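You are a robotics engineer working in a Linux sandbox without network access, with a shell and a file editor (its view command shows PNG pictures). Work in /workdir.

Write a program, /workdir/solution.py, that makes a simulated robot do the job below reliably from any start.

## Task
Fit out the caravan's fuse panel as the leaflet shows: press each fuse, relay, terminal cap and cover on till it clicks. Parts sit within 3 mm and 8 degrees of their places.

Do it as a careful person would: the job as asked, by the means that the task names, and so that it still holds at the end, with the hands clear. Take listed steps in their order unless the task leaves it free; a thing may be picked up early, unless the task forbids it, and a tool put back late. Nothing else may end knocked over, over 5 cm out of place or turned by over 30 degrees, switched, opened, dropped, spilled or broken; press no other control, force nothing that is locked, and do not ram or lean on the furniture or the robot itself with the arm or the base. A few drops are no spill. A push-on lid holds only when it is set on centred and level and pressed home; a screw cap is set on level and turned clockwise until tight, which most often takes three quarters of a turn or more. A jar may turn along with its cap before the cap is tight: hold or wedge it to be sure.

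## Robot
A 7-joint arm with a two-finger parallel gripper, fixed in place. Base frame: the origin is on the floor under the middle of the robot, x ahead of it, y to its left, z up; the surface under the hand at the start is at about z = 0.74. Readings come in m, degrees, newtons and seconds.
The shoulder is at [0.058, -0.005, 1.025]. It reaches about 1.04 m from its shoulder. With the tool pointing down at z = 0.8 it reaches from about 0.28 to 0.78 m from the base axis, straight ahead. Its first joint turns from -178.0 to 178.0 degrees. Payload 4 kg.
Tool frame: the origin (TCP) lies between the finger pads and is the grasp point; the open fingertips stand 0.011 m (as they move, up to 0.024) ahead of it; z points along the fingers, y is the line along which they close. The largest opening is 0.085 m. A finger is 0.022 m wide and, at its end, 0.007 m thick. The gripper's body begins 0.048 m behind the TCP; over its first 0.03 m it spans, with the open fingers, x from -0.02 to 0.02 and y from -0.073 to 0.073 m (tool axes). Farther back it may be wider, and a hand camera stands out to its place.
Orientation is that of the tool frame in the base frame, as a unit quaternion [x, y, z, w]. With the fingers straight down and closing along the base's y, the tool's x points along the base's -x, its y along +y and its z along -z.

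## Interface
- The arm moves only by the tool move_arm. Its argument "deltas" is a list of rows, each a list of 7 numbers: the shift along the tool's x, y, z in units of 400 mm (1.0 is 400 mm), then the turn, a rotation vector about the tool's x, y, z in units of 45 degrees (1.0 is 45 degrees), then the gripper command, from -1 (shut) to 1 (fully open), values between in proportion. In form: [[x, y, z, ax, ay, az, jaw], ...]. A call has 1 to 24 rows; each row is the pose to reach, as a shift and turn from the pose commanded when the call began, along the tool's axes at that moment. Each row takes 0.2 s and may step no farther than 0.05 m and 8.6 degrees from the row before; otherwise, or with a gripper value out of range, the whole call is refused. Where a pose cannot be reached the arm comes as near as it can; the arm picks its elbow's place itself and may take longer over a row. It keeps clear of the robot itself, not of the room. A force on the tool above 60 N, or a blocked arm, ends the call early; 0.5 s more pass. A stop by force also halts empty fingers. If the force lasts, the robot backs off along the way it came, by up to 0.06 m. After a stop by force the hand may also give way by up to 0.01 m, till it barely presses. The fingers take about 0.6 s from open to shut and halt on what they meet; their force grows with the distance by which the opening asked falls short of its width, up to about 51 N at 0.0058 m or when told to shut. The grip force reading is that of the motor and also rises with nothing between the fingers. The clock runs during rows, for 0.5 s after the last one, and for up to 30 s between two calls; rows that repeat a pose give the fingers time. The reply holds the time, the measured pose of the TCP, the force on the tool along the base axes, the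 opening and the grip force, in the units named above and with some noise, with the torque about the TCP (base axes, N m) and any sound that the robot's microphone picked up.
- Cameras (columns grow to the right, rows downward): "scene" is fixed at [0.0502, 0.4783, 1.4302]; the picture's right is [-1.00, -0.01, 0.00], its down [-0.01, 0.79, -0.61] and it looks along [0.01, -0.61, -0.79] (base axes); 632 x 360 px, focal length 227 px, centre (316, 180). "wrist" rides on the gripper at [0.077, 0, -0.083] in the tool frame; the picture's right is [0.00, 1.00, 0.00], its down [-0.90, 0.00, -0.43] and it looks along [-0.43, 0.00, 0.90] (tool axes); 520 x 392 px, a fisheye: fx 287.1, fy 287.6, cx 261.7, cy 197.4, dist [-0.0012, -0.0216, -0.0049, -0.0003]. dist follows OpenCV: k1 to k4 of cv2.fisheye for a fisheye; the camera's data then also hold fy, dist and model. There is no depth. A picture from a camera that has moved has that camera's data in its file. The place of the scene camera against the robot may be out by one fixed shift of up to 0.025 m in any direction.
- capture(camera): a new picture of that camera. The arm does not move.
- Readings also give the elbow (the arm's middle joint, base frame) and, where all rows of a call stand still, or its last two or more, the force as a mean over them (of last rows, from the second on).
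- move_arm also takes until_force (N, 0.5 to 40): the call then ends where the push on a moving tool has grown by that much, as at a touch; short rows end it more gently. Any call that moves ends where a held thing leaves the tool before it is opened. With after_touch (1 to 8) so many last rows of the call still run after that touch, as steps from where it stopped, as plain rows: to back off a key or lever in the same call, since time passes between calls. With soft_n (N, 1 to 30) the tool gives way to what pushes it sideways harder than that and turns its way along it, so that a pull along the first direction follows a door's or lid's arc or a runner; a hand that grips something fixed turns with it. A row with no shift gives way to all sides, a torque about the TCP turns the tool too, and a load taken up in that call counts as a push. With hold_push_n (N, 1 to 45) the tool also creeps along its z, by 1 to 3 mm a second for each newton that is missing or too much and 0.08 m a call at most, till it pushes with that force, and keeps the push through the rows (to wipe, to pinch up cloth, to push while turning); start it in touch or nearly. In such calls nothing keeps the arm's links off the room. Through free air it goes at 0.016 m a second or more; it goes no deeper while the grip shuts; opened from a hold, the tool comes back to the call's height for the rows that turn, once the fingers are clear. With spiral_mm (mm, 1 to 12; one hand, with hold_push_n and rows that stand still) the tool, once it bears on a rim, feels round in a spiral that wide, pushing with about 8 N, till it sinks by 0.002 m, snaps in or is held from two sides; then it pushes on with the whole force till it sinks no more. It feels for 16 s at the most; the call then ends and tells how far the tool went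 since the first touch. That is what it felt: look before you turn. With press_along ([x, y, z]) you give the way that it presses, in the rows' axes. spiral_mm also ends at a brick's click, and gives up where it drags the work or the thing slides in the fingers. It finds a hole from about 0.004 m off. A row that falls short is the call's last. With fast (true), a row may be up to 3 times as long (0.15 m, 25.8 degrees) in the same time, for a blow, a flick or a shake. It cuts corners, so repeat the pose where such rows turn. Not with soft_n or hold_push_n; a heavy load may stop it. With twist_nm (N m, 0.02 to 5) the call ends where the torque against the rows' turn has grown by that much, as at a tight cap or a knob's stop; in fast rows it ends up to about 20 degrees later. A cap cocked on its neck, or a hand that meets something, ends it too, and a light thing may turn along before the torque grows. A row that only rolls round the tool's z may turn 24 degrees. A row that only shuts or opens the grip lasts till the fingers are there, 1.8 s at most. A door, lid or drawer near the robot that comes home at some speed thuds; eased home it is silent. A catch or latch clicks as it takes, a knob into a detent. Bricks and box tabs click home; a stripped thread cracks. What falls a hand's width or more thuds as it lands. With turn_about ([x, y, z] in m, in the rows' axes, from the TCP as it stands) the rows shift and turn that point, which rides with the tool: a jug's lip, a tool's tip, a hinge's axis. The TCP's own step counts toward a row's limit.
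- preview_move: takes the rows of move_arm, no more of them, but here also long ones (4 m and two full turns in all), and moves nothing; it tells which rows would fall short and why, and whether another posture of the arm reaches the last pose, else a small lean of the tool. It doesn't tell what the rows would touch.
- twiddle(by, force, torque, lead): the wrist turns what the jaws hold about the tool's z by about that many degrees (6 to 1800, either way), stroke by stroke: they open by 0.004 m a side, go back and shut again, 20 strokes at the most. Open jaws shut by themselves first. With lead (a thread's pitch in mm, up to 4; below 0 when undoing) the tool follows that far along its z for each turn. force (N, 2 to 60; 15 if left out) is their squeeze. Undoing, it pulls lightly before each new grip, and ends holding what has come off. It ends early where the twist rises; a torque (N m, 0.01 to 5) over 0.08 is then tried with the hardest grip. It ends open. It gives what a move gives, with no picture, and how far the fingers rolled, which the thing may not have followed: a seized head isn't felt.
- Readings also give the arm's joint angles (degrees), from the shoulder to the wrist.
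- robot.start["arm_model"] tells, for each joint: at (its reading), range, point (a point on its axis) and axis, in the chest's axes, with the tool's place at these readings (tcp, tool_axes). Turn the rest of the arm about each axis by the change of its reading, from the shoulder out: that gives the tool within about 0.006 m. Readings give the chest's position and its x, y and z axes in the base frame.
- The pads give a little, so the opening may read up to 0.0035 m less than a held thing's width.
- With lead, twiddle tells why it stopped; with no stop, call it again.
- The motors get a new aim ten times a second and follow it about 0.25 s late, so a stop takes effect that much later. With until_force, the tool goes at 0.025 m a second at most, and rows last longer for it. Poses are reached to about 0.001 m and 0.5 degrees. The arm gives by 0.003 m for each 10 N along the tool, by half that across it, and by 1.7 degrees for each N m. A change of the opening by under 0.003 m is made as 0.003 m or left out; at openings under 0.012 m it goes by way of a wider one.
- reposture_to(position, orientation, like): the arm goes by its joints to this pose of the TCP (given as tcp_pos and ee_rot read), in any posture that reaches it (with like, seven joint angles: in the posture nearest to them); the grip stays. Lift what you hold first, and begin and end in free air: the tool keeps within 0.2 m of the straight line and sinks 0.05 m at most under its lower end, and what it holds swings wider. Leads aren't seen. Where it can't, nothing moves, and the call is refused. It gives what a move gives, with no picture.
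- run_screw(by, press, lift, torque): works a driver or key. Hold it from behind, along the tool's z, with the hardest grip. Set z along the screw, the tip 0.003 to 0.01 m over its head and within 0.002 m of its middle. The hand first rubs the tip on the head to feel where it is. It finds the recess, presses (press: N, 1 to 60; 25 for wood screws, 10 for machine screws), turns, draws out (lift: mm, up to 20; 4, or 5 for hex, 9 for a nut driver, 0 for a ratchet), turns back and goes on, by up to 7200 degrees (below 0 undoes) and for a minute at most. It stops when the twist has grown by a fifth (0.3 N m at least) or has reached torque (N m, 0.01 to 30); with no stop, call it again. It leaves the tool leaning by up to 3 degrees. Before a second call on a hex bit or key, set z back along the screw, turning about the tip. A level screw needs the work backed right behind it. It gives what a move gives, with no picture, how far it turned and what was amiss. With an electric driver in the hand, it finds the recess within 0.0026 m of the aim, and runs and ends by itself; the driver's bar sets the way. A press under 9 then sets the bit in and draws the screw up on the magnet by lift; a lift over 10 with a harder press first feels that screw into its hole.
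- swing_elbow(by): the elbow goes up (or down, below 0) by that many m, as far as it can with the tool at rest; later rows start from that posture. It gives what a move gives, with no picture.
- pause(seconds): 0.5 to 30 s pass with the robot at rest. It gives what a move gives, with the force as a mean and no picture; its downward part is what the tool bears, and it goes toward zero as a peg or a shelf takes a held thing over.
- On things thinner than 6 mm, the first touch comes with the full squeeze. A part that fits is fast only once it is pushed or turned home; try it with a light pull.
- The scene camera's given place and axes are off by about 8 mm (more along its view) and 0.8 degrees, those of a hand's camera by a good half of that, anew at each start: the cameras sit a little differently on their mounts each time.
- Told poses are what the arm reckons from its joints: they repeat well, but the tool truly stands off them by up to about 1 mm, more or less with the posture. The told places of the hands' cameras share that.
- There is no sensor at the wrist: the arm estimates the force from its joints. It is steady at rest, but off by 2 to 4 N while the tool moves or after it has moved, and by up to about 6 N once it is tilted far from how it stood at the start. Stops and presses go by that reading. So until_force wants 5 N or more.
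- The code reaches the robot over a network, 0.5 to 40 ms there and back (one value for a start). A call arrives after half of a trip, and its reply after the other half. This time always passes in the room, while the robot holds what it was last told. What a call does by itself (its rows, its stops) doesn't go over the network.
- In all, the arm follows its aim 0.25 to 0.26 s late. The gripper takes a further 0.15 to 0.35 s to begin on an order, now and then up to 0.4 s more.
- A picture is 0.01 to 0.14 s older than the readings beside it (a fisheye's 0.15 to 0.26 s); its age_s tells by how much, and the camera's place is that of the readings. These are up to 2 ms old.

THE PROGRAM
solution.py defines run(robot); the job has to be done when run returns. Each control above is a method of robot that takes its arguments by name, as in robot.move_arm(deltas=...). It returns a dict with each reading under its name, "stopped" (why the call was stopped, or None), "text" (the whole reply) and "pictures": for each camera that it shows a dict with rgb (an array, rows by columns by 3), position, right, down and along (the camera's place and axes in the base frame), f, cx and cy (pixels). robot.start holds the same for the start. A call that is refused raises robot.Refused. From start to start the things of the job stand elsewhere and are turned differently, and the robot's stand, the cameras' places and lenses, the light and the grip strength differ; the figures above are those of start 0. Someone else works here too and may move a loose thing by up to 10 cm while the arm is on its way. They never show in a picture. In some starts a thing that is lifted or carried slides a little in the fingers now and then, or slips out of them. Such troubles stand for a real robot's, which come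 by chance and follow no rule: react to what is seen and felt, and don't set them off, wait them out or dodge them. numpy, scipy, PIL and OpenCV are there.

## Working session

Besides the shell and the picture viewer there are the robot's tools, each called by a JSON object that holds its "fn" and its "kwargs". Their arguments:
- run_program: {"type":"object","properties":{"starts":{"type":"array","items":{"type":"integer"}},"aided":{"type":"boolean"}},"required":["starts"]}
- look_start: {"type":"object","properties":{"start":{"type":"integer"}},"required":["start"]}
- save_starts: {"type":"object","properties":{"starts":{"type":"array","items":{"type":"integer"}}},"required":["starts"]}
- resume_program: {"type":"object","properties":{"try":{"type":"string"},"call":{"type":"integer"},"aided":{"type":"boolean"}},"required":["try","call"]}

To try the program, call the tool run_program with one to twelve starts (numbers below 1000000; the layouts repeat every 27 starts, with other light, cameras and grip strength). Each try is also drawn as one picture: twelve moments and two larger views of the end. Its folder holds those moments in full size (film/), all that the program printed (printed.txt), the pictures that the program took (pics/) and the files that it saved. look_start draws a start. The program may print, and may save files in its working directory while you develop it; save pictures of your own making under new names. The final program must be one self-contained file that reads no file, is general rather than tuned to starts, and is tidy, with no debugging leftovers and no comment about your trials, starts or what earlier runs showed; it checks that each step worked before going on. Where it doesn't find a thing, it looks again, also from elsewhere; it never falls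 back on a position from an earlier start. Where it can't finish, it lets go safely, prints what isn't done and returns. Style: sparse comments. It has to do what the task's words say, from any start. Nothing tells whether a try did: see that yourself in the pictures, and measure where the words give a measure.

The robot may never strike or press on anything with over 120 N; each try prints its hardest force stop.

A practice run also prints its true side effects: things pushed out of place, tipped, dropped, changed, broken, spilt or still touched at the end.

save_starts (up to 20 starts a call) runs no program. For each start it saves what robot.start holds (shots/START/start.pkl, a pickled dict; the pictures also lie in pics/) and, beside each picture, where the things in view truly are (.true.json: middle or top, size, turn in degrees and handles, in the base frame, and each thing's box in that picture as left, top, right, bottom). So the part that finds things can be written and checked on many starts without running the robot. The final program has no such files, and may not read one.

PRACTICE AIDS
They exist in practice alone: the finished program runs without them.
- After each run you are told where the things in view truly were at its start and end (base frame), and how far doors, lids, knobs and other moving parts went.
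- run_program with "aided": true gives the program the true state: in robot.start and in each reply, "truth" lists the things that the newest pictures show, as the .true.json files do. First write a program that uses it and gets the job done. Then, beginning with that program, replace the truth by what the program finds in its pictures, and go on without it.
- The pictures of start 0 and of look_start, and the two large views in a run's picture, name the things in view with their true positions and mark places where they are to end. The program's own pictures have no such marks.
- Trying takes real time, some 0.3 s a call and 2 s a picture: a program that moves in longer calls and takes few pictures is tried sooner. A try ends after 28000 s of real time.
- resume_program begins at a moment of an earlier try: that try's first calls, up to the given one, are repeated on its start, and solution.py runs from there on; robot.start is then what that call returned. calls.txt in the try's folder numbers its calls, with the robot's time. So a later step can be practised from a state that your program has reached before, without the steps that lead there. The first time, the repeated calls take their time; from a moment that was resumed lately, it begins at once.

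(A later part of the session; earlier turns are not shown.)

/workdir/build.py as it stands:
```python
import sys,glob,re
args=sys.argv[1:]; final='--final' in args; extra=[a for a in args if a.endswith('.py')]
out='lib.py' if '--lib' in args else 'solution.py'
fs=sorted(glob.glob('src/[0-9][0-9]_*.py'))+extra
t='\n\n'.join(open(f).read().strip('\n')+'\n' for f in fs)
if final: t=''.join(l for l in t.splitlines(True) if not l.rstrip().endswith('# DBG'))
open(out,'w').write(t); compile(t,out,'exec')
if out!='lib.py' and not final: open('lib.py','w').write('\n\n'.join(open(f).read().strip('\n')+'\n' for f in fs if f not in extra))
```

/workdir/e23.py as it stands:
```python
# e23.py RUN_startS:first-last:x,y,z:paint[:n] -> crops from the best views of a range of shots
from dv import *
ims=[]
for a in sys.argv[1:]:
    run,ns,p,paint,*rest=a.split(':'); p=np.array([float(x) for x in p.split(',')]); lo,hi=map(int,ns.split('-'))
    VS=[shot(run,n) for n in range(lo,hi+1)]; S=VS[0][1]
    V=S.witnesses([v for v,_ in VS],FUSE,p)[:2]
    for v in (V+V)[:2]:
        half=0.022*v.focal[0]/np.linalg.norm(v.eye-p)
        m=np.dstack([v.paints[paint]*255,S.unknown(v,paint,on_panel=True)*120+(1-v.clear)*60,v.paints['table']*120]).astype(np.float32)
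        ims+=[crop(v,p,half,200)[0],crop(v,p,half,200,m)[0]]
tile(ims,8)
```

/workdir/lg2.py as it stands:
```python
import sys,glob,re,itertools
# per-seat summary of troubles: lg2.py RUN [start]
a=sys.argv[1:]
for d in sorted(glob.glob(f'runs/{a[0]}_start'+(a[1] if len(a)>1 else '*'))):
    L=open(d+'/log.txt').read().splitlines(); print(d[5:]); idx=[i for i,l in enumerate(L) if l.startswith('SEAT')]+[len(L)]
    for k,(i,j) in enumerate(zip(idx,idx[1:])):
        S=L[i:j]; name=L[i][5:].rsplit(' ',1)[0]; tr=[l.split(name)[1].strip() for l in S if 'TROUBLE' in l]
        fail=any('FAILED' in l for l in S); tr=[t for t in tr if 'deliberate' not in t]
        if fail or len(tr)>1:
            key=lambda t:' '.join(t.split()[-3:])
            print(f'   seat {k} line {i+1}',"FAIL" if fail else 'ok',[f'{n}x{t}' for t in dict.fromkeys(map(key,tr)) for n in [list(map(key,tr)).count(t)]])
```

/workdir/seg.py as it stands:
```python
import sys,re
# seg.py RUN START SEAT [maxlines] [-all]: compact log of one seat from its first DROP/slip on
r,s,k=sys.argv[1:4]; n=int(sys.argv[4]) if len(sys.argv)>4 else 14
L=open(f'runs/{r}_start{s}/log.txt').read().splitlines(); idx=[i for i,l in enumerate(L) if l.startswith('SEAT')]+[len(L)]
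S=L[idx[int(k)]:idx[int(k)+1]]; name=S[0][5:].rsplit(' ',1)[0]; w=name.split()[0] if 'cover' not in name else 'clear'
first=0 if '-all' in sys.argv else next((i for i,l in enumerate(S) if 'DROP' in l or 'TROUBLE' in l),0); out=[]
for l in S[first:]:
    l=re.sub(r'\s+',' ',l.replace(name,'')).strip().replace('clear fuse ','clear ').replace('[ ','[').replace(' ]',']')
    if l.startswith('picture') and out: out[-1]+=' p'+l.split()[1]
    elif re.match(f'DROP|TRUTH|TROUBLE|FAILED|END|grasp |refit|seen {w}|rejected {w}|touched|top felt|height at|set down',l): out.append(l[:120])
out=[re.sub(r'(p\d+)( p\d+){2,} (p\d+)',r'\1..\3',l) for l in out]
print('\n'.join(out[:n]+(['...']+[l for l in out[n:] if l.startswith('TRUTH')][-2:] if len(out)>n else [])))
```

{"fn": "run_program", "kwargs": {"starts": [0,1,5,7,14,15,16,18,20,22,39,40], "aided": true}}

```text
start 0: the program ran to its end; ended at 2629 s after 1134 calls; force stops 1, the hardest at 69 N; side effects: none; picture: runs/027_start0/film.png
truly, at the start (base frame, m): red fuse middle [0.688, -0.188, 0.743], turned -164.0 degrees; orange fuse middle [0.693, 0.157, 0.743], turned -31.0 degrees; blue fuse middle [0.599, 0.294, 0.743], turned -170.0 degrees; red fuse middle [0.653, 0.106, 0.743], turned -177.0 degrees; yellow fuse middle [0.745, -0.314, 0.743], turned -52.0 degrees; blue fuse middle [0.557, -0.43, 0.743], turned 55.0 degrees; green fuse middle [0.495, 0.427, 0.743], turned 151.0 degrees; orange fuse middle [0.661, -0.479, 0.743], turned -16.0 degrees; yellow fuse middle [0.427, 0.044, 0.743], turned -107.0 degrees; red fuse middle [0.466, -0.292, 0.743], turned 98.0 degrees; black relay middle [0.581, -0.173, 0.748], turned 75.0 degrees; purple relay middle [0.667, -0.235, 0.748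], turned 174.0 degrees; black relay middle [0.632, -0.152, 0.748], turned -103.0 degrees; red terminal cap middle [0.676, -0.128, 0.751], turned 165.0 degrees; black terminal cap middle [0.718, -0.451, 0.751], turned 107.0 degrees; fuse cover middle [0.666, -0.016, 0.752], turned 78.0 degrees
truly, at the end (base frame, m): red fuse middle [0.58, 0.03, 0.779], turned -90.0 degrees; orange fuse middle [0.58, 0.082, 0.778], turned 90.0 degrees; blue fuse middle [0.58, 0.056, 0.779], turned -90.0 degrees; red fuse middle [0.58, 0.108, 0.779], turned -90.0 degrees; yellow fuse middle [0.52, 0.03, 0.778], turned 90.0 degrees; blue fuse middle [0.52, 0.108, 0.779], turned -90.0 degrees; green fuse middle [0.52, 0.082, 0.778], turned -90.0 degrees; yellow fuse middle [0.58, 0.004, 0.778], turned 90.0 degrees; black relay middle [0.506, -0.052, 0.788], turned -90.0 degrees; purple relay middle [0.55, -0.052, 0.787], turned -90.0 degrees; black relay middle [0.594, -0.052, 0.787], turned -90.0 degrees; red terminal cap middle [0.58, -0.108, 0.779], turned 144.0 degrees; black terminal cap middle [0.52, -0.108, 0.779], turned 87.0 degrees; fuse cover middle [0.639, -0.016, 0.755], turned 91.0 degrees; fuse cover middle [0.7, 0.387, 0.752], turned 16.0 degrees
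FAILED cover of the back row
FAILED cover of the front row

start 1: the program ran to its end; ended at 1806 s after 1290 calls; force stops 0; side effects: none; picture: runs/027_start1/film.png
truly, at the start (base frame, m): red fuse middle [0.287, -0.338, 0.743], turned 101.0 degrees; orange fuse middle [0.622, -0.431, 0.743], turned -43.0 degrees; blue fuse middle [0.543, -0.466, 0.743], turned -52.0 degrees; red fuse middle [0.576, -0.148, 0.743], turned 77.0 degrees; yellow fuse middle [0.262, -0.866, 0.743], turned -122.0 degrees; blue fuse middle [0.22, -0.683, 0.743], turned 125.0 degrees; green fuse middle [0.475, -0.207, 0.743], turned -109.0 degrees; orange fuse middle [0.512, -0.54, 0.743], turned 64.0 degrees; yellow fuse middle [0.752, -0.167, 0.743], turned 67.0 degrees; red fuse middle [0.357, -0.552, 0.743], turned -128.0 degrees; black relay middle [0.366, -0.776, 0.748], turned 102.0 degrees; purple relay middle [0.252, -0.447, 0.748], turned 114.0 degrees; black relay middle [0.442, -0.572, 0.748], turned -2.0 degrees; red terminal cap middle [0.196, -0.722, 0.751], turned -65.0 degrees; black terminal cap middle [0.2, -0.389, 0.751], turned -44.0 degrees; fuse cover middle [0.776, -0.275, 0.752], turned 48.0 degrees
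truly, at the end (base frame, m): red fuse middle [0.441, -0.365, 0.779], turned 45.0 degrees; orange fuse middle [0.565, -0.228, 0.749], turned 134.0 degrees; blue fuse middle [0.52, -0.37, 0.779], turned -135.0 degrees; red fuse middle [0.557, -0.334, 0.778], turned -135.0 degrees; yellow fuse middle [0.459, -0.346, 0.779], turned -135.0 degrees; blue fuse middle [0.514, -0.291, 0.778], turned 45.0 degrees; green fuse middle [0.496, -0.31, 0.778], turned -135.0 degrees; orange fuse middle [0.538, -0.352, 0.778], turned -135.0 degrees; yellow fuse middle [0.483, -0.407, 0.779], turned -135.0 degrees; red fuse middle [0.502, -0.389, 0.778], turned -135.0 degrees; black relay middle [0.391, -0.394, 0.787], turned 45.0 degrees; purple relay middle [0.422, -0.425, 0.787], turned -135.0 degrees; black relay middle [0.453, -0.457, 0.787], turned -135.0 degrees; red terminal cap middle [0.404, -0.487, 0.779], turned -63.0 degrees; black terminal cap middle [0.362, -0.444, 0.779], turned -59.0 degrees; fuse cover middle [0.478, -0.328, 0.781], turned 45.0 degrees
FAILED orange fuse in place 3 of the front row

start 5: the program ran to its end; ended at 1650 s after 1259 calls; force stops 0; side effects: none; picture: runs/027_start5/film.png
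truly, at the start (base frame, m): red fuse middle [0.035, -0.611, 0.743], turned -171.0 degrees; orange fuse middle [0.547, -0.19, 0.743], turned 138.0 degrees; blue fuse middle [0.385, -0.309, 0.743], turned 157.0 degrees; red fuse middle [0.461, -0.165, 0.743], turned 83.0 degrees; blue fuse middle [0.635, -0.398, 0.743], turned -28.0 degrees; green fuse middle [0.627, -0.029, 0.743], turned -44.0 degrees; orange fuse middle [0.278, -0.373, 0.743], turned 66.0 degrees; yellow fuse middle [0.438, -0.109, 0.743], turned -106.0 degrees; red fuse middle [0.151, -0.657, 0.743], turned 115.0 degrees; black relay middle [0.326, -0.326, 0.748], turned -166.0 degrees; purple relay middle [0.487, -0.547, 0.748], turned -61.0 degrees; black relay middle [0.546, -0.498, 0.748], turned -12.0 degrees; red terminal cap middle [0.236, -0.465, 0.751], turned -44.0 degrees; black terminal cap middle [0.254, -0.292, 0.751], turned 153.0 degrees; fuse cover middle [0.646, -0.286, 0.752], turned 28.0 degrees; fuse cover middle [0.819, -0.409, 0.752], turned 39.0 degrees
truly, at the end (base frame, m): red fuse middle [0.441, -0.365, 0.779], turned 45.0 degrees; orange fuse middle [0.539, -0.352, 0.779], turned -135.0 degrees; blue fuse middle [0.515, -0.292, 0.779], turned -135.0 degrees; red fuse middle [0.557, -0.334, 0.778], turned -135.0 degrees; yellow fuse middle [0.484, -0.407, 0.778], turned 45.0 degrees; blue fuse middle [0.52, -0.371, 0.779], turned -135.0 degrees; green fuse middle [0.496, -0.31, 0.778], turned -135.0 degrees; orange fuse middle [0.478, -0.328, 0.779], turned 45.0 degrees; yellow fuse middle [0.459, -0.346, 0.779], turned -135.0 degrees; red fuse middle [0.502, -0.389, 0.778], turned -135.0 degrees; black relay middle [0.391, -0.394, 0.788], turned -135.0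 degrees; purple relay middle [0.423, -0.426, 0.787], turned -135.0 degrees; black relay middle [0.454, -0.457, 0.787], turned -135.0 degrees; red terminal cap middle [0.404, -0.487, 0.779], turned -57.0 degrees; black terminal cap middle [0.362, -0.444, 0.779], turned 123.0 degrees; fuse cover middle [0.52, -0.371, 0.781], turned 45.0 degrees

start 7: the program ran to its end; ended at 1285 s after 923 calls; force stops 0; side effects: none; picture: runs/027_start7/film.png
truly, at the start (base frame, m): red fuse middle [0.44, -0.164, 0.743], turned 133.0 degrees; orange fuse middle [0.555, 0.137, 0.743], turned 95.0 degrees; blue fuse middle [0.679, -0.082, 0.743], turned -119.0 degrees; red fuse middle [0.766, 0.227, 0.743], turned 86.0 degrees; yellow fuse middle [0.708, -0.184, 0.743], turned 108.0 degrees; blue fuse middle [0.489, -0.544, 0.743], turned 58.0 degrees; green fuse middle [0.649, 0.24, 0.743], turned 134.0 degrees; orange fuse middle [0.695, -0.505, 0.743], turned -157.0 degrees; yellow fuse middle [0.438, 0.059, 0.743], turned -163.0 degrees; red fuse middle [0.378, -0.121, 0.743], turned 91.0 degrees; black relay middle [0.566, -0.582, 0.748], turned -108.0 degrees; purple relay middle [0.635, -0.09, 0.748], turned 81.0 degrees; black relay middle [0.629, -0.212, 0.748], turned -88.0 degrees; red terminal cap middle [0.737, -0.353, 0.751], turned -132.0 degrees; black terminal cap middle [0.369, -0.507, 0.751], turned -21.0 degrees; fuse cover middle [0.648, 0.321, 0.752], turned -32.0 degrees
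truly, at the end (base frame, m): red fuse middle [0.58, -0.02, 0.778], turned -90.0 degrees; orange fuse middle [0.58, 0.032, 0.779], turned 90.0 degrees; blue fuse middle [0.58, 0.006, 0.778], turned -90.0 degrees; red fuse middle [0.58, 0.058, 0.779], turned -90.0 degrees; yellow fuse middle [0.58, -0.046, 0.778], turned -90.0 degrees; blue fuse middle [0.52, 0.058, 0.779], turned -90.0 degrees; green fuse middle [0.52, 0.032, 0.779], turned -90.0 degrees; orange fuse middle [0.52, 0.006, 0.779], turned -90.0 degrees; yellow fuse middle [0.521, -0.02, 0.779], turned -90.0 degrees; red fuse middle [0.52, -0.046, 0.778], turned 90.0 degrees; black relay middle [0.506, -0.102, 0.787], turned 90.0 degrees; purple relay middle [0.55, -0.102, 0.787], turned -90.0 degrees; black relay middle [0.594, -0.102, 0.787], turned -90.0 degrees; red terminal cap middle [0.58, -0.158, 0.779], turned -168.0 degrees; black terminal cap middle [0.52, -0.158, 0.779], turned 0.0 degrees; fuse cover middle [0.52, 0.006, 0.781], turned 90.0 degrees

start 14: the program ran to its end; ended at 2046 s after 1072 calls; force stops 0; side effects: none; picture: runs/027_start14/film.png
truly, at the start (base frame, m): red fuse middle [0.449, 0.062, 0.743], turned -102.0 degrees; orange fuse middle [0.619, 0.204, 0.743], turned -118.0 degrees; red fuse middle [0.373, 0.421, 0.743], turned -41.0 degrees; yellow fuse middle [0.694, -0.313, 0.743], turned 175.0 degrees; blue fuse middle [0.674, -0.244, 0.743], turned 81.0 degrees; green fuse middle [0.655, 0.155, 0.743], turned 101.0 degrees; orange fuse middle [0.457, -0.188, 0.743], turned 106.0 degrees; yellow fuse middle [0.471, 0.219, 0.743], turned 130.0 degrees; red fuse middle [0.406, -0.354, 0.743], turned -98.0 degrees; black relay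 middle [0.37, -0.006, 0.748], turned 42.0 degrees; purple relay middle [0.58, -0.398, 0.748], turned 99.0 degrees; black relay middle [0.706, -0.403, 0.748], turned 79.0 degrees; red terminal cap middle [0.785, -0.27, 0.751], turned -19.0 degrees; black terminal cap middle [0.698, -0.066, 0.751], turned -101.0 degrees; fuse cover middle [0.627, 0.467, 0.752], turned 86.0 degrees; fuse cover middle [0.724, 0.397, 0.752], turned 134.0 degrees
truly, at the end (base frame, m): red fuse middle [0.58, 0.158, 0.778], turned -90.0 degrees; orange fuse middle [0.58, 0.132, 0.779], turned 90.0 degrees; blue fuse middle [0.579, 0.106, 0.779], turned -90.0 degrees; red fuse middle [0.579, 0.08, 0.779], turned -90.0 degrees; yellow fuse middle [0.52, 0.08, 0.779], turned 90.0 degrees; blue fuse middle [0.52, 0.158, 0.778], turned -90.0 degrees; green fuse middle [0.52, 0.132, 0.779], turned -90.0 degrees; orange fuse middle [0.52, 0.106, 0.778], turned -90.0 degrees; red fuse middle [0.52, 0.054, 0.778], turned -90.0 degrees; black relay middle [0.594, -0.002, 0.787], turned -90.0 degrees; purple relay middle [0.55, -0.002, 0.787], turned -90.0 degrees; black relay middle [0.506, -0.002, 0.787], turned -90.0 degrees; red terminal cap middle [0.58, -0.058, 0.779], turned 38.0 degrees; black terminal cap middle [0.52, -0.058, 0.78], turned -135.0 degrees; fuse cover middle [0.547, 0.134, 0.783], turned 89.0 degrees; fuse cover middle [0.58, 0.106, 0.781], turned -90.0 degrees
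FAILED cover of the front row

start 15: the program ran to its end; ended at 1685 s after 1158 calls; force stops 0; side effects: none; picture: runs/027_start15/film.png
truly, at the start (base frame, m): red fuse middle [0.754, 0.083, 0.743], turned 49.0 degrees; orange fuse middle [0.727, 0.157, 0.743], turned -173.0 degrees; blue fuse middle [0.474, 0.095, 0.743], turned -173.0 degrees; red fuse middle [0.697, 0.05, 0.743], turned 139.0 degrees; yellow fuse middle [0.583, -0.405, 0.743], turned 25.0 degrees; green fuse middle [0.524, 0.37, 0.743], turned 43.0 degrees; orange fuse middle [0.772, -0.259, 0.743], turned -122.0 degrees; yellow fuse middle [0.476, 0.282, 0.743], turned -29.0 degrees; red fuse middle [0.472, 0.17, 0.743], turned 68.0 degrees; black relay middle [0.498, -0.219, 0.748], turned 7.0 degrees; purple relay middle [0.703, -0.058, 0.748], turned -154.0 degrees; black relay middle [0.652, -0.381, 0.748], turned 41.0 degrees; red terminal cap middle [0.623, -0.082, 0.751], turned -180.0 degrees; fuse cover middle [0.674, 0.359, 0.752], turned 69.0 degrees; fuse cover middle [0.82, 0.4, 0.752], turned 147.0 degrees; fuse holder middle [0.575, -0.185, 0.746], turned -90.0 degrees
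truly, at the end (base frame, m): red fuse middle [0.57, 0.104, 0.778], turned -90.0 degrees; orange fuse middle [0.63, 0.182, 0.778], turned -90.0 degrees; blue fuse middle [0.63, 0.156, 0.778], turned -90.0 degrees; red fuse middle [0.63, 0.13, 0.779], turned -90.0 degrees; yellow fuse middle [0.57, 0.13, 0.779], turned 90.0 degrees; blue fuse middle [0.57, 0.208, 0.779], turned -90.0 degrees; green fuse middle [0.57, 0.182, 0.778], turned 90.0 degrees; orange fuse middle [0.57, 0.156, 0.779], turned 90.0 degrees; yellow fuse middle [0.63, 0.104, 0.779], turned 90.0 degrees; red fuse middle [0.63, 0.208, 0.779], turned -90.0 degrees; black relay middle [0.644, 0.048, 0.787], turned -90.0 degrees; purple relay middle [0.6, 0.048, 0.787], turned -90.0 degrees; black relay middle [0.556, 0.048, 0.788], turned 90.0 degrees; red terminal cap middle [0.63, -0.008, 0.779], turned 163.0 degrees; black terminal cap middle [0.57, -0.008, 0.779], turned 2.0 degrees; fuse cover middle [0.63, 0.156, 0.781], turned 90.0 degrees

start 16: the program ran to its end; ended at 2537 s after 1279 calls; force stops 0; side effects: none; picture: runs/027_start16/film.png
truly, at the start (base frame, m): red fuse middle [0.403, -0.316, 0.743], turned -98.0 degrees; orange fuse middle [0.437, -0.271, 0.743], turned -60.0 degrees; blue fuse middle [0.432, -0.146, 0.743], turned 84.0 degrees; red fuse middle [0.693, -0.236, 0.743], turned 147.0 degrees; yellow fuse middle [0.138, -0.623, 0.743], turned -121.0 degrees; blue fuse middle [0.302, -0.445, 0.743], turned 82.0 degrees; green fuse middle [0.623, -0.099, 0.743], turned -63.0 degrees; orange fuse middle [0.273, -0.49, 0.743], turned -44.0 degrees; yellow fuse middle [0.55, -0.27, 0.745], turned 145.0 degrees; red fuse middle [0.178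, -0.801, 0.743], turned 117.0 degrees; black relay middle [0.184, -0.497, 0.748], turned -152.0 degrees; purple relay middle [0.425, -0.581, 0.748], turned -4.0 degrees; black relay middle [0.219, -0.773, 0.748], turned -13.0 degrees; red terminal cap middle [0.249, -0.413, 0.751], turned 11.0 degrees; black terminal cap middle [0.168, -0.549, 0.751], turned -22.0 degrees; fuse cover middle [0.588, -0.405, 0.752], turned 60.0 degrees
truly, at the end (base frame, m): red fuse middle [0.557, -0.334, 0.779], turned -135.0 degrees; orange fuse middle [0.608, -0.412, 0.743], turned -78.0 degrees; blue fuse middle [0.514, -0.291, 0.778], turned -135.0 degrees; red fuse middle [0.502, -0.389, 0.778], turned -135.0 degrees; yellow fuse middle [0.138, -0.623, 0.743], turned -121.0 degrees; blue fuse middle [0.52, -0.371, 0.778], turned -135.0 degrees; green fuse middle [0.496, -0.31, 0.779], turned -135.0 degrees; orange fuse middle [0.273, -0.49, 0.743], turned -44.0 degrees; yellow fuse middle [0.542, -0.428, 0.743], turned -130.0 degrees; red fuse middle [0.441, -0.365, 0.778], turned 45.0 degrees; black relay middle [0.454, -0.457, 0.788], turned -135.0 degrees; purple relay middle [0.422, -0.426, 0.787], turned -135.0 degrees; black relay middle [0.391, -0.394, 0.787], turned -135.0 degrees; red terminal cap middle [0.404, -0.487, 0.779], turned 1.0 degrees; black terminal cap middle [0.362, -0.444, 0.779], turned -29.0 degrees; fuse cover middle [0.52, -0.371, 0.781], turned -135.0 degrees
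FAILED orange fuse in place 2 of the back row
FAILED yellow fuse in place 5 of the back row
FAILED orange fuse in place 3 of the front row
FAILED yellow fuse in place 4 of the front row

start 18: the program ran to its end; ended at 1753 s after 1285 calls; force stops 0; side effects: none; picture: runs/027_start18/film.png
truly, at the start (base frame, m): red fuse middle [0.453, -0.292, 0.743], turned -69.0 degrees; orange fuse middle [0.627, 0.367, 0.743], turned 78.0 degrees; blue fuse middle [0.392, 0.146, 0.743], turned 25.0 degrees; red fuse middle [0.678, 0.157, 0.743], turned 59.0 degrees; yellow fuse middle [0.453, -0.356, 0.743], turned 71.0 degrees; blue fuse middle [0.681, -0.348, 0.743], turned -91.0 degrees; green fuse middle [0.817, 0.128, 0.743], turned 39.0 degrees; orange fuse middle [0.547, -0.462, 0.743], turned -97.0 degrees; yellow fuse middle [0.441, 0.263, 0.743], turned -154.0 degrees; red fuse middle [0.383, -0.461, 0.743], turned 76.0 degrees; black relay middle [0.694, -0.032, 0.748], turned 136.0 degrees; purple relay middle [0.358, -0.318, 0.748], turned 45.0 degrees; black relay middle [0.674, -0.196, 0.748], turned -14.0 degrees; red terminal cap middle [0.684, -0.107, 0.751], turned 170.0 degrees; black terminal cap middle [0.388, -0.382, 0.751], turned -74.0 degrees; fuse cover middle [0.61, 0.242, 0.752], turned -83.0 degrees
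truly, at the end (base frame, m): red fuse middle [0.58, -0.02, 0.778], turned -90.0 degrees; orange fuse middle [0.58, 0.032, 0.779], turned -90.0 degrees; blue fuse middle [0.58, 0.006, 0.779], turned -90.0 degrees; red fuse middle [0.58, 0.058, 0.779], turned -90.0 degrees; yellow fuse middle [0.58, -0.046, 0.779], turned -90.0 degrees; blue fuse middle [0.52, 0.058, 0.778], turned -90.0 degrees; green fuse middle [0.52, 0.032, 0.779], turned -90.0 degrees; orange fuse middle [0.52, 0.006, 0.778], turned 90.0 degrees; yellow fuse middle [0.52, -0.02, 0.778], turned -90.0 degrees; red fuse middle [0.52, -0.046, 0.779], turned 90.0 degrees; black relay middle [0.506, -0.102, 0.787], turned 90.0 degrees; purple relay middle [0.55, -0.102, 0.787], turned -90.0 degrees; black relay middle [0.594, -0.102, 0.787], turned -90.0 degrees; red terminal cap middle [0.58, -0.158, 0.779], turned 149.0 degrees; black terminal cap middle [0.52, -0.158, 0.779], turned -49.0 degrees; fuse cover middle [0.52, 0.006, 0.781], turned 90.0 degrees
FAILED cover of the back row

start 20: the program ran to its end; ended at 1585 s after 1203 calls; force stops 0; side effects: fus relay1 is still touched; picture: runs/027_start20/film.png
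truly, at the start (base frame, m): red fuse middle [0.485, -0.414, 0.743], turned 34.0 degrees; orange fuse middle [0.615, 0.147, 0.743], turned 35.0 degrees; blue fuse middle [0.434, -0.004, 0.743], turned 79.0 degrees; red fuse middle [0.424, 0.245, 0.743], turned 150.0 degrees; yellow fuse middle [0.683, -0.159, 0.743], turned 170.0 degrees; blue fuse middle [0.682, -0.237, 0.743], turned -9.0 degrees; orange fuse middle [0.419, -0.291, 0.743], turned -160.0 degrees; black relay middle [0.671, -0.548, 0.748], turned 59.0 degrees; purple relay middle [0.424, -0.358, 0.748], turned -107.0 degrees; black relay middle [0.593, -0.233, 0.748], turned 91.0 degrees; red terminal cap middle [0.44, -0.554, 0.751], turned 174.0 degrees; black terminal cap middle [0.686, -0.374, 0.751], turned -66.0 degrees; fuse cover middle [0.677, 0.205, 0.752], turned 91.0 degrees; fuse cover middle [0.678, 0.334, 0.752], turned -160.0 degrees; fuse holder middle [0.525, -0.335, 0.746], turned -90.0 degrees; relay holder middle [0.61, -0.33, 0.747], turned -90.0 degrees
truly, at the end (base frame, m): red fuse middle [0.52, -0.046, 0.778], turned 90.0 degrees; orange fuse middle [0.58, 0.032, 0.779], turned 90.0 degrees; blue fuse middle [0.58, 0.006, 0.778], turned -90.0 degrees; red fuse middle [0.58, -0.02, 0.778], turned -90.0 degrees; yellow fuse middle [0.52, -0.02, 0.779], turned 90.0 degrees; blue fuse middle [0.52, 0.058, 0.779], turned -90.0 degrees; green fuse middle [0.52, 0.032, 0.778], turned -90.0 degrees; orange fuse middle [0.52, 0.006, 0.779], turned -90.0 degrees; yellow fuse middle [0.58, -0.046, 0.778], turned 90.0 degrees; red fuse middle [0.58, 0.058, 0.779], turned -90.0 degrees; black relay middle [0.163, -0.004, 0.748], turned 0.0 degrees; purple relay middle [0.55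, -0.102, 0.787], turned -90.0 degrees; black relay middle [0.594, -0.102, 0.787], turned -90.0 degrees; red terminal cap middle [0.58, -0.158, 0.779], turned -162.0 degrees; black terminal cap middle [0.52, -0.158, 0.779], turned -75.0 degrees; fuse cover middle [0.58, 0.006, 0.781], turned -90.0 degrees
FAILED black relay in socket 3

start 22: the program ran to its end; ended at 1579 s after 1127 calls; force stops 0; side effects: none; picture: runs/027_start22/film.png
truly, at the start (base frame, m): red fuse middle [0.391, -0.125, 0.743], turned 159.0 degrees; orange fuse middle [0.45, -0.154, 0.743], turned 15.0 degrees; blue fuse middle [0.333, 0.18, 0.743], turned 48.0 degrees; red fuse middle [0.68, 0.336, 0.743], turned -3.0 degrees; yellow fuse middle [0.674, -0.533, 0.743], turned -126.0 degrees; blue fuse middle [0.701, -0.267, 0.743], turned -13.0 degrees; green fuse middle [0.692, 0.194, 0.743], turned -159.0 degrees; orange fuse middle [0.46, -0.098, 0.743], turned 178.0 degrees; yellow fuse middle [0.445, 0.137, 0.743], turned 99.0 degrees; red fuse middle [0.325, -0.291, 0.743], turned -3.0 degrees; black relay middle [0.619, -0.456, 0.748], turned 7.0 degrees; purple relay middle [0.364, -0.187, 0.748], turned 105.0 degrees; black relay middle [0.685, -0.15, 0.748], turned 84.0 degrees; red terminal cap middle [0.54, -0.477, 0.751], turned -11.0 degrees; black terminal cap middle [0.647, -0.204, 0.751], turned -110.0 degrees; fuse cover middle [0.429, 0.031, 0.752], turned -98.0 degrees
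truly, at the end (base frame, m): red fuse middle [0.58, 0.058, 0.779], turned -90.0 degrees; orange fuse middle [0.52, 0.006, 0.779], turned 90.0 degrees; blue fuse middle [0.52, 0.058, 0.778], turned -90.0 degrees; red fuse middle [0.58, -0.02, 0.779], turned -90.0 degrees; yellow fuse middle [0.52, -0.02, 0.778], turned 90.0 degrees; blue fuse middle [0.58, 0.006, 0.779], turned -90.0 degrees; green fuse middle [0.52, 0.032, 0.779], turned -90.0 degrees; orange fuse middle [0.58, 0.032, 0.778], turned 90.0 degrees; yellow fuse middle [0.579, -0.046, 0.779], turned -90.0 degrees; red fuse middle [0.52, -0.046, 0.778], turned 90.0 degrees; black relay middle [0.506, -0.102, 0.787], turned 90.0 degrees; purple relay middle [0.55, -0.102, 0.787], turned -90.0 degrees; black relay middle [0.594, -0.102, 0.787], turned -90.0 degrees; red terminal cap middle [0.58, -0.158, 0.779], turned 14.0 degrees; black terminal cap middle [0.52, -0.158, 0.779], turned -113.0 degrees; fuse cover middle [0.58, 0.006, 0.781], turned -90.0 degrees

start 39: the program ran to its end; ended at 2414 s after 1680 calls; force stops 0; side effects: none; picture: runs/027_start39/film.png
truly, at the start (base frame, m): red fuse middle [0.441, -0.019, 0.743], turned -77.0 degrees; orange fuse middle [0.319, 0.379, 0.743], turned 52.0 degrees; blue fuse middle [0.669, 0.418, 0.743], turned 78.0 degrees; yellow fuse middle [0.647, -0.112, 0.743], turned 102.0 degrees; blue fuse middle [0.396, -0.217, 0.743], turned 137.0 degrees; green fuse middle [0.437, 0.174, 0.743], turned 101.0 degrees; orange fuse middle [0.783, -0.235, 0.743], turned -146.0 degrees; yellow fuse middle [0.725, 0.453, 0.743], turned -70.0 degrees; red fuse middle [0.406, 0.041, 0.743], turned 9.0 degrees; black relay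 middle [0.663, 0.04, 0.748], turned -88.0 degrees; purple relay middle [0.615, -0.2, 0.753], turned -8.0 degrees; black relay middle [0.451, -0.26, 0.748], turned 174.0 degrees; red terminal cap middle [0.625, -0.318, 0.751], turned -67.0 degrees; black terminal cap middle [0.661, -0.417, 0.751], turned -139.0 degrees; fuse cover middle [0.67, 0.239, 0.752], turned 92.0 degrees; fuse cover middle [0.453, 0.516, 0.752], turned -110.0 degrees
truly, at the end (base frame, m): red fuse middle [0.58, 0.08, 0.779], turned -90.0 degrees; orange fuse middle [0.58, 0.132, 0.778], turned 90.0 degrees; blue fuse middle [0.58, 0.106, 0.779], turned 90.0 degrees; red fuse middle [0.58, 0.158, 0.779], turned 90.0 degrees; yellow fuse middle [0.58, 0.054, 0.779], turned -90.0 degrees; blue fuse middle [0.52, 0.158, 0.778], turned -90.0 degrees; green fuse middle [0.52, 0.132, 0.779], turned -90.0 degrees; orange fuse middle [0.52, 0.106, 0.778], turned -90.0 degrees; yellow fuse middle [0.52, 0.08, 0.779], turned 90.0 degrees; red fuse middle [0.52, 0.054, 0.778], turned 90.0 degrees; black relay middle [0.594, -0.002, 0.787], turned -90.0 degrees; purple relay middle [0.55, -0.002, 0.787], turned -90.0 degrees; black relay middle [0.391, -0.119, 0.748], turned 77.0 degrees; red terminal cap middle [0.58, -0.058, 0.779], turned -62.0 degrees; black terminal cap middle [0.52, -0.058, 0.779], turned -134.0 degrees; fuse cover middle [0.52, 0.106, 0.781], turned -90.0 degrees
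FAILED black relay in socket 3
FAILED cover of the back row

start 40: the program ran to its end; ended at 1561 s after 1153 calls; force stops 2, the hardest at 86 N; side effects: none; picture: runs/027_start40/film.png
truly, at the start (base frame, m): red fuse middle [0.468, -0.201, 0.743], turned 141.0 degrees; orange fuse middle [0.626, 0.402, 0.743], turned 113.0 degrees; red fuse middle [0.706, 0.337, 0.743], turned 106.0 degrees; yellow fuse middle [0.412, -0.342, 0.743], turned -62.0 degrees; blue fuse middle [0.682, -0.324, 0.743], turned 37.0 degrees; green fuse middle [0.635, 0.273, 0.743], turned 152.0 degrees; orange fuse middle [0.75, -0.406, 0.743], turned 133.0 degrees; yellow fuse middle [0.589, 0.256, 0.743], turned 73.0 degrees; red fuse middle [0.673, -0.272, 0.743], turned -94.0 degrees; black relay middle [0.572, -0.286, 0.748], turned -25.0 degrees; purple relay middle [0.735, -0.261, 0.748], turned -131.0 degrees; black relay middle [0.599, -0.123, 0.748], turned -104.0 degrees; red terminal cap middle [0.352, -0.165, 0.751], turned 79.0 degrees; black terminal cap middle [0.344, -0.237, 0.751], turned 111.0 degrees; fuse cover middle [0.391, 0.359, 0.752], turned -75.0 degrees; fuse cover middle [0.824, 0.339, 0.752], turned 12.0 degrees
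truly, at the end (base frame, m): red fuse middle [0.58, 0.08, 0.778], turned -90.0 degrees; orange fuse middle [0.58, 0.132, 0.778], turned 90.0 degrees; blue fuse middle [0.58, 0.106, 0.779], turned -90.0 degrees; red fuse middle [0.58, 0.158, 0.779], turned -90.0 degrees; yellow fuse middle [0.52, 0.08, 0.779], turned 90.0 degrees; blue fuse middle [0.52, 0.158, 0.778], turned -90.0 degrees; green fuse middle [0.52, 0.132, 0.778], turned -90.0 degrees; orange fuse middle [0.52, 0.106, 0.779], turned 90.0 degrees; yellow fuse middle [0.58, 0.054, 0.778], turned -90.0 degrees; red fuse middle [0.52, 0.054, 0.779], turned -90.0 degrees; black relay middle [0.506, -0.002, 0.787], turned 90.0 degrees; purple relay middle [0.55, -0.002, 0.787], turned 90.0 degrees; black relay middle [0.594, -0.002, 0.787], turned -90.0 degrees; red terminal cap middle [0.58, -0.058, 0.779], turned 75.0 degrees; black terminal cap middle [0.52, -0.058, 0.779], turned 107.0 degrees; fuse cover middle [0.58, 0.106, 0.781], turned 90.0 degrees
```

```bash
cd /workdir && python3 build.py && python3 lg2.py 027
```

```text
027_start0
   seat 15 line 2026 FAIL ['21xroom beside it']
   seat 16 line 2205 FAIL ['22xroom beside it']
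027_start1
   seat 5 line 1173 ok ['1xon it squarely', '1xof the fingers']
   seat 7 line 1352 FAIL []
   seat 12 line 2525 ok ['8xon it squarely', '1xit was expected']
   seat 15 line 2918 ok ['2xfingers as planned']
   seat 16 line 3079 ok ['1xof the fingers', '1xon it squarely']
027_start14
   seat 16 line 1643 FAIL ['21xroom beside it']
027_start15
   seat 12 line 1935 ok ['1xof the fingers', '3xit was expected', '2xon it squarely', '1xdown on something']
027_start16
   seat 1 line 272 FAIL ['1xof the fingers', '19xroom beside it']
   seat 4 line 710 FAIL ['20xroom beside it']
   seat 7 line 1134 FAIL ['22xroom beside it']
   seat 8 line 1382 FAIL ['22xroom beside it']
027_start18
   seat 15 line 1770 FAIL []
   seat 16 line 2168 ok ['2xfingers as planned']
027_start20
   seat 12 line 1506 FAIL []
   seat 16 line 2219 ok ['1xfingers as planned', '1xit was expected']
027_start22
   seat 6 line 766 ok ['1xof the fingers', '1xon it squarely']
   seat 8 line 985 ok ['1xon it squarely', '1xof the fingers', '1xdown on something']
027_start39
   seat 0 line 355 ok ['2xof the fingers', '1xit was expected', '1xdid not click']
   seat 6 line 1102 ok ['2xof the fingers']
   seat 12 line 1773 FAIL ['1xof the fingers']
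   seat 14 line 2557 ok ['14xon it squarely', '1xof the fingers']
   seat 15 line 2913 FAIL ['1xit was expected', '1xof the fingers']
027_start40
   seat 8 line 1147 ok ['2xon it squarely']
   seat 15 line 2041 ok ['1xon it squarely', '1xit was expected']
027_start5
   seat 4 line 688 ok ['2xon it squarely']
   seat 12 line 1953 ok ['3xdown on something', '1xon it squarely']
   seat 15 line 2264 ok ['2xfingers as planned']
   seat 16 line 2423 ok ['2xfingers as planned']
027_start7
```

```bash
cd /workdir; for a in "1 7 12" "16 1 9" "16 4 6" "18 15 14" "39 12 16" "39 14 12"; do echo == $a; python3 seg.py 027 $a | cut -c1-130; done
```

```text
== 1 7 12
rejected orange [([0.563, -0.228, 0.746], np.float64(0.2))]
rejected orange [([0.563, -0.228, 0.746], np.float64(0.2))] p98 p99
rejected orange [([0.564, -0.228, 0.746], np.float64(0.11))]
rejected orange [([0.564, -0.228, 0.746], np.float64(0.11))] p100 p101
rejected orange []
rejected orange [] p102..p113
rejected orange [([0.564, -0.228, 0.746], np.float64(0.26))]
rejected orange [([0.564, -0.228, 0.746], np.float64(0.26))] p114 p115
rejected orange []
rejected orange []
FAILED p116
TRUTH orange fuse [0.565, -0.228, 0.749] 134 180 [0.74, 0.759]
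...
TRUTH orange fuse [0.538, -0.352, 0.778] -135 0 [0.769, 0.788]
== 16 1 9
TROUBLE the part slipped out of the fingers p24 p25
seen orange fuse at [0.4376 -0.208 0.7426] yaw -178.2 up [1. 0. 0.05] q 0.90 n 1602 p26 p27
seen orange fuse at [0.4376 -0.2078 0.7426] yaw -178.2 up [1. 0. 0.05] q 0.88 n 1745 p28
refit orange fuse at [0.437 -0.2078 0.7426] yaw -178.7 up [1. 0. 0.05] q 0.81 n 711 moved [-0.5531 -0.0877 0.]
grasp fuse to stage cost 1.9 axis 1 lean 0 roll 30 [0.44 -0.2078 0.7643] 0.0291 True
height at grasp -0.2945
set down at height 0.2055 p29
refit orange fuse at [0.4292 -0.2303 0.7426] yaw -120.8 up [1. 0. 0.05] q 0.86 n 661 moved [-0.6635 -1.0628 0.]
grasp fuse direct cost 6.5 axis 1 lean 65 roll -92 [0.44 -0.2123 0.7602] 0.0291 True
...
TRUTH orange fuse [0.588, -0.371, 0.768] -21 92 [0.765, 0.772]
TRUTH orange fuse [0.273, -0.49, 0.743] -44 87 [0.739, 0.746]
== 16 4 6
DROP 6.421 [0.4921 -0.4058 0.824] [-0.0113 0.0351 0.084]
TROUBLE deliberate drop p87 p88
seen yellow fuse at [0.5418 -0.4275 0.7426] yaw 51.5 up [1. 0. 0.05] q 0.81 n 1698 p89 p90
rejected yellow [([0.539, -0.43, 0.743], np.float64(0.34))]
rejected yellow [([0.539, -0.43, 0.743], np.float64(0.34))]
TROUBLE the fingers have no room beside it p91 p92
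...
TRUTH yellow fuse [0.138, -0.623, 0.743] -121 87 [0.739, 0.746]
TRUTH yellow fuse [0.542, -0.428, 0.743] -130 87 [0.739, 0.746]
== 18 15 14
DROP 8.109 [0.6088 0.0432 0.8252] [-0.0935 0.0588 0.0852]
TROUBLE deliberate drop p146 p147
seen clear cover at [0.6645 0.091 0.7526] yaw -32.8 up [0. 0. -1.] q 0.89 n 12707 p148 p149
seen clear cover at [0.6626 0.0877 0.7526] yaw 145.4 up [0. 0.01 1.] q 0.73 n 30546
seen clear cover at [0.6082 0.0183 0.7933] yaw -87.6 up [0.1 0. -0.99] q 0.63 n 14231 p150
refit clear cover at [0.6625 0.0885 0.7526] yaw 145.3 up [0. 0.01 1.] q 0.79 n 9746 moved [-0.1382 0.7815 0.]
grasp fuse cover to stage cost 2.9 axis 1 lean 10 roll -43 [0.6674 0.0895 0.7765] 0.041 False
height at grasp -0.3207
set down at height 1.751 p151
refit clear cover at [0.4217 0.0049 0.7525] yaw 90.8 up [0. 0. 1.] q 0.86 n 10546 moved [1.7769 0.9359 0.]
grasp fuse cover to stage cost 0.5 axis 1 lean 0 roll -90 [0.4217 0.0049 0.7666] 0.041 False
height at grasp 0.2154
set down at height 0.3154 p152
refit clear cover at [0.4196 0.0049 0.7525] yaw 90.8 up [0. 0. 1.] q 0.87 n 10776 moved [-0.2486 0.9265 0.]
...
TRUTH fuse cover [0.42, 0.003, 0.752] 90 180 [0.74, 0.765]
== 39 12 16
DROP 29.84 [0.4719 0.0198 0.8466] [0.03 -0.079 0.1066]
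TROUBLE deliberate drop p156..p159
seen black relay at [0.3827 -0.104 0.748] yaw -102.2 up [1. 0. 0.] q 0.77 n 1094 p160 p161
seen black relay at [0.3835 -0.1029 0.748] yaw -104.5 up [1. 0. 0.] q 0.91 n 4615 p162
refit black relay at [0.3829 -0.1043 0.748] yaw -104.4 up [1. 0. 0.] q 0.84 n 1685 moved [-0.6383 -1.3278 0.]
grasp relay direct cost 2.9 axis 1 lean 65 roll -90 [0.3883 -0.0831 0.7631] 0.033 False
height at grasp 0.2532
TROUBLE the part slipped out of the fingers p163 p164
seen black terminal cap at [0.3839 -0.0853 0.761] yaw -103.9 up [0.99 0.17 0.01] q 0.79 n 3241 p165 p166
seen black terminal cap at [0.3838 -0.0846 0.7595] yaw -118.8 up [0.9 0.42 -0.12] q 0.73 n 1178 p167..p176
rejected black []
rejected black []
rejected black []
rejected black []
seen black relay at [0.3843 -0.0845 0.7575] yaw 76.8 up [0. 0. -1.] q 0.64 n 1273
seen black terminal cap at [0.6621 -0.4181 0.7505] yaw 40.1 up [0. 0. 1.] q 0.80 n 471
...
== 39 14 12
TROUBLE the fingers did not close on it squarely p203 p204 p205
refit at [0.3836 -0.0853 0.7629] yaw 48.5 up [0.81 -0.47 0.36] q 0.81 n 1094 moved [-0.2328 -0.459 0.]
grasp terminal cap to stage cost 4.4 axis 2 lean 20 roll -85 [0.3898 -0.0864 0.7796] 0.031 True
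height at grasp -2.974
set down at height 11.72 p206 p207 p208
refit at [0.4712 -0.1368 0.7609] yaw -31.7 up [0.94 0.33 0.07] q 0.76 n 1211 moved [-5.0618 -5.3673 0.]
grasp terminal cap to stage cost 2.5 axis 1 lean 25 roll -113 [0.4661 -0.142 0.7777] 0.0292 True
height at grasp -2.932
TROUBLE the fingers did not close on it squarely p209 p210 p211
refit at [0.4763 -0.1304 0.7602] yaw 114.1 up [0.99 0.14 -0.06] q 0.69 n 1145 moved [-0.5733 0.7506 0.]
grasp terminal cap to stage cost 1.4 axis 1 lean 12 roll 63 [0.4773 -0.1357 0.7809] 0.0292 False
height at grasp -0.5303
...
```

```bash
cd /workdir && python3 seg.py 027 18 15 200 | grep -v "^height\|^set down" | cut -c1-110 | sed -n '9,24p'; echo; python3 seg.py 027 39 15 200 | grep -v "^height\|^set down" | cut -c1-110 | head -22; echo; for s in 0 40; do grep -n -B7 -A3 "above 60\|over 60\|60 N" runs/027_start$s/log.txt | cut -c1-150 | head -30; done
```

```text
grasp fuse cover to stage cost 0.5 axis 1 lean 0 roll -90 [0.4217 0.0049 0.7666] 0.041 False
refit clear cover at [0.4196 0.0049 0.7525] yaw 90.8 up [0. 0. 1.] q 0.87 n 10776 moved [-0.2486 0.9265 0.]
grasp fuse cover to stage cost 0.5 axis 1 lean 0 roll -90 [0.4199 0.004 0.7666] 0.041 False
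refit clear cover at [0.4196 0.0056 0.7525] yaw 90.6 up [0. 0. 1.] q 0.88 n 10609 moved [-0.2767 1.5743 0.]
grasp fuse cover to stage cost 0.5 axis 1 lean 0 roll -90 [0.4199 0.004 0.7666] 0.041 False
refit clear cover at [0.4193 0.0059 0.7525] yaw 90.6 up [0. 0. 1.] q 0.87 n 10601 moved [-0.5313 1.945 0.]
grasp fuse cover to stage cost 0.5 axis 1 lean 0 roll -90 [0.4193 0.0059 0.7666] 0.041 False
refit clear cover at [0.4203 0.0039 0.7525] yaw 90.8 up [0. 0. 1.] q 0.88 n 10809 moved [0.4056 -0.142 0.]
grasp fuse cover to stage cost 0.5 axis 1 lean 0 roll -90 [0.4199 0.004 0.7666] 0.041 False
refit clear cover at [0.42 0.0032 0.7525] yaw 90.4 up [0. 0. 1.] q 0.87 n 10866 moved [0.1028 -0.8176 0.]
grasp fuse cover to stage cost 0.5 axis 1 lean 0 roll -90 [0.4199 0.004 0.7666] 0.041 False
refit clear cover at [0.4191 0.0038 0.7525] yaw 90.6 up [0. 0. 1.] q 0.86 n 10717 moved [-0.7653 -0.2248 0.]
grasp fuse cover to stage cost 0.5 axis 1 lean 0 roll -90 [0.4199 0.004 0.7666] 0.041 False
refit clear cover at [0.4199 0.0039 0.7525] yaw 90.4 up [0. 0. 1.] q 0.87 n 10754 moved [0.0454 -0.0948 0.]
grasp fuse cover to stage cost 0.5 axis 1 lean 0 roll -90 [0.4199 0.004 0.7666] 0.041 False
refit clear cover at [0.4198 0.0035 0.7525] yaw 90.8 up [0. 0. 1.] q 0.88 n 10837 moved [-0.0863 -0.5103 0.]

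DROP 2.042 [0.5976 0.1727 0.8248] [-0.1231 0.0467 0.0848]
TROUBLE deliberate drop p260..p263
seen clear cover at [0.6742 0.1802 0.7525] yaw 109.9 up [0. 0. 1.] q 0.50 n 10619 p264 p265
seen clear cover at [0.6744 0.1805 0.7525] yaw -70.1 up [0. 0. -1.] q 0.85 n 23439
seen clear cover at [0.6113 0.1181 0.786] yaw -89.3 up [0.03 0.42 -0.91] q 0.91 n 8815 p266
refit clear cover at [0.6721 0.1847 0.7525] yaw -70.3 up [0. 0. -1.] q 0.90 n 7115 moved [-2.2883 4.1369 0.]
grasp fuse cover to stage cost 4.6 axis 1 lean 27 roll -88 [0.6799 0.1737 0.7729] 0.041 False
refit clear cover at [0.4292 0.1091 0.808] yaw 106.5 up [1. 0. 0.] q nan n 0 moved [0. 0. 0.]
grasp fuse cover to stage cost 2.6 axis 1 lean 65 roll 92 [0.4336 0.0943 0.8149] 0.041 False
refit clear cover at [0.4146 0.061 0.7525] yaw 101.6 up [0. 0. 1.] q 0.97 n 11857 moved [1.7565 -10.5072 0.]
TROUBLE it does not lie where it was expected p269 p270
seen clear cover at [0.4146 0.0603 0.7525] yaw 101.2 up [0. 0. 1.] q 0.95 n 30382 p271
refit clear cover at [0.4145 0.062 0.7525] yaw 101.4 up [0. 0. 1.] q 0.97 n 10313 moved [-0.1382 1.7786 0.]
grasp fuse cover to stage cost 0.5 axis 1 lean 0 roll -88 [0.4146 0.0603 0.7666] 0.041 False
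TROUBLE the part slipped out of the fingers p272 p273
seen clear cover at [0.4247 0.0951 0.7525] yaw 95.8 up [0. 0. 1.] q 0.95 n 29489 p274
refit clear cover at [0.4247 0.0963 0.7525] yaw 96.1 up [0. 0. 1.] q 0.97 n 10353 moved [0.0713 1.2346 0.]
grasp fuse cover to stage cost 0.3 axis 1 lean 0 roll -99 [0.4247 0.0951 0.7666] 0.041 False
refit clear cover at [0.4293 0.1098 0.7525] yaw 93.4 up [0. 0. 1.] q 0.98 n 10507 moved [0.0736 0.7428 0.]
grasp fuse cover to stage cost 0.2 axis 1 lean 0 roll -103 [0.4292 0.1091 0.7666] 0.041 False
refit clear cover at [0.4297 0.1099 0.7525] yaw 93.3 up [0. 0. 1.] q 0.98 n 10481 moved [0.5179 0.8282 0.]
grasp fuse cover to stage cost 0.2 axis 1 lean 0 roll -103 [0.4292 0.1091 0.7666] 0.041 False

1194-   picture 90
1195-   refit yellow fuse at [0.5475 0.0858 0.7709] yaw 116.4 up [1.   0.   0.05] q 0.75 n 623 moved [-0.6918  0.2974  0.    ]
1196-  grasp lump to stage cost 0.8 axis 1 lean 0 roll -10 [0.551  0.0848 0.7923] 0.03529 True
1197-    t764.3 [0.5517, 0.0843, 0.8036] F[-1.5, 1.5, 0.3] w0.0357 g0.1 q[23, 43, 22, 94, -20, 47, 8]  
1198-    t765.9 [0.5513, 0.0845, 0.7915] F[0.0, 2.2, 1.1] w0.0357 g0.0 q[23, 44, 21, 95, -21, 45, 8]  stopped in row 4: the force on the tool changed 
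1199-    ended early: oints allow a turn about the tool's z of: [220.0, -230.0] 
1200-   height at grasp -0.7571
1201:    t767.3 [0.5531, 0.0851, 0.7958] F[-0.3, 0.4, -0.1] w0.0 g42.2 q[23, 44, 22, 95, -21, 46, 8]  stopped in row 1: the force on the tool passed i
1202-    ended early: oints allow a turn about the tool's z of: [220.0, -230.0] 
1203-    t768.6 [0.5526, 0.0849, 0.7953] F[0.0, 0.9, 0.6] w0.0347 g0.0 q[23, 44, 21, 95, -21, 46, 8]  
1204-    t769.7 [0.5526, 0.0854, 0.8252] F[0.7, 0.2, -0.9] w0.0347 g0.1 q[24, 41, 22, 93, -19, 50, 6]  
```

```bash
cd /workdir && sed -i 's/VS=\[shot(run,n) for n in range(lo,hi+1)\]; S=VS\[0\]\[1\]/VS=[shot(run,n) for n in range(lo,hi+1)]; S=VS[0][1]; S.things=[t for t in S.things if t.fitted or t.paint!=paint]/; s/half=0.022/half=(float(rest[0]) if rest else 0.022)/' e23.py && python3 e23.py 027_start1:100-101:0.565,-0.228,0.749:orange 027_start1:98-99:0.565,-0.228,0.749:orange 027_start16:89-90:0.542,-0.428,0.743:yellow:0.04 027_start16:34-35:0.588,-0.371,0.768:orange:0.04 027_start39:163-164:0.384,-0.085,0.755:black:0.03 027_start39:165-166:0.384,-0.085,0.755:black:0.03; python3 seg.py 027 16 1 17 | tail -9 | cut -c1-120
```

```text
TROUBLE deliberate drop p30 p31
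rejected orange [([0.597, -0.375, 0.75], np.float64(0.45))]
rejected orange [([0.597, -0.375, 0.75], np.float64(0.45))]
rejected orange [([0.597, -0.375, 0.75], np.float64(0.45))]
rejected orange [([0.597, -0.375, 0.75], np.float64(0.45))] p32 p33
rejected orange [([0.588, -0.371, 0.75], np.float64(0.19))]
...
TRUTH orange fuse [0.588, -0.371, 0.768] -21 92 [0.765, 0.772]
TRUTH orange fuse [0.273, -0.49, 0.743] -44 87 [0.739, 0.746]
```

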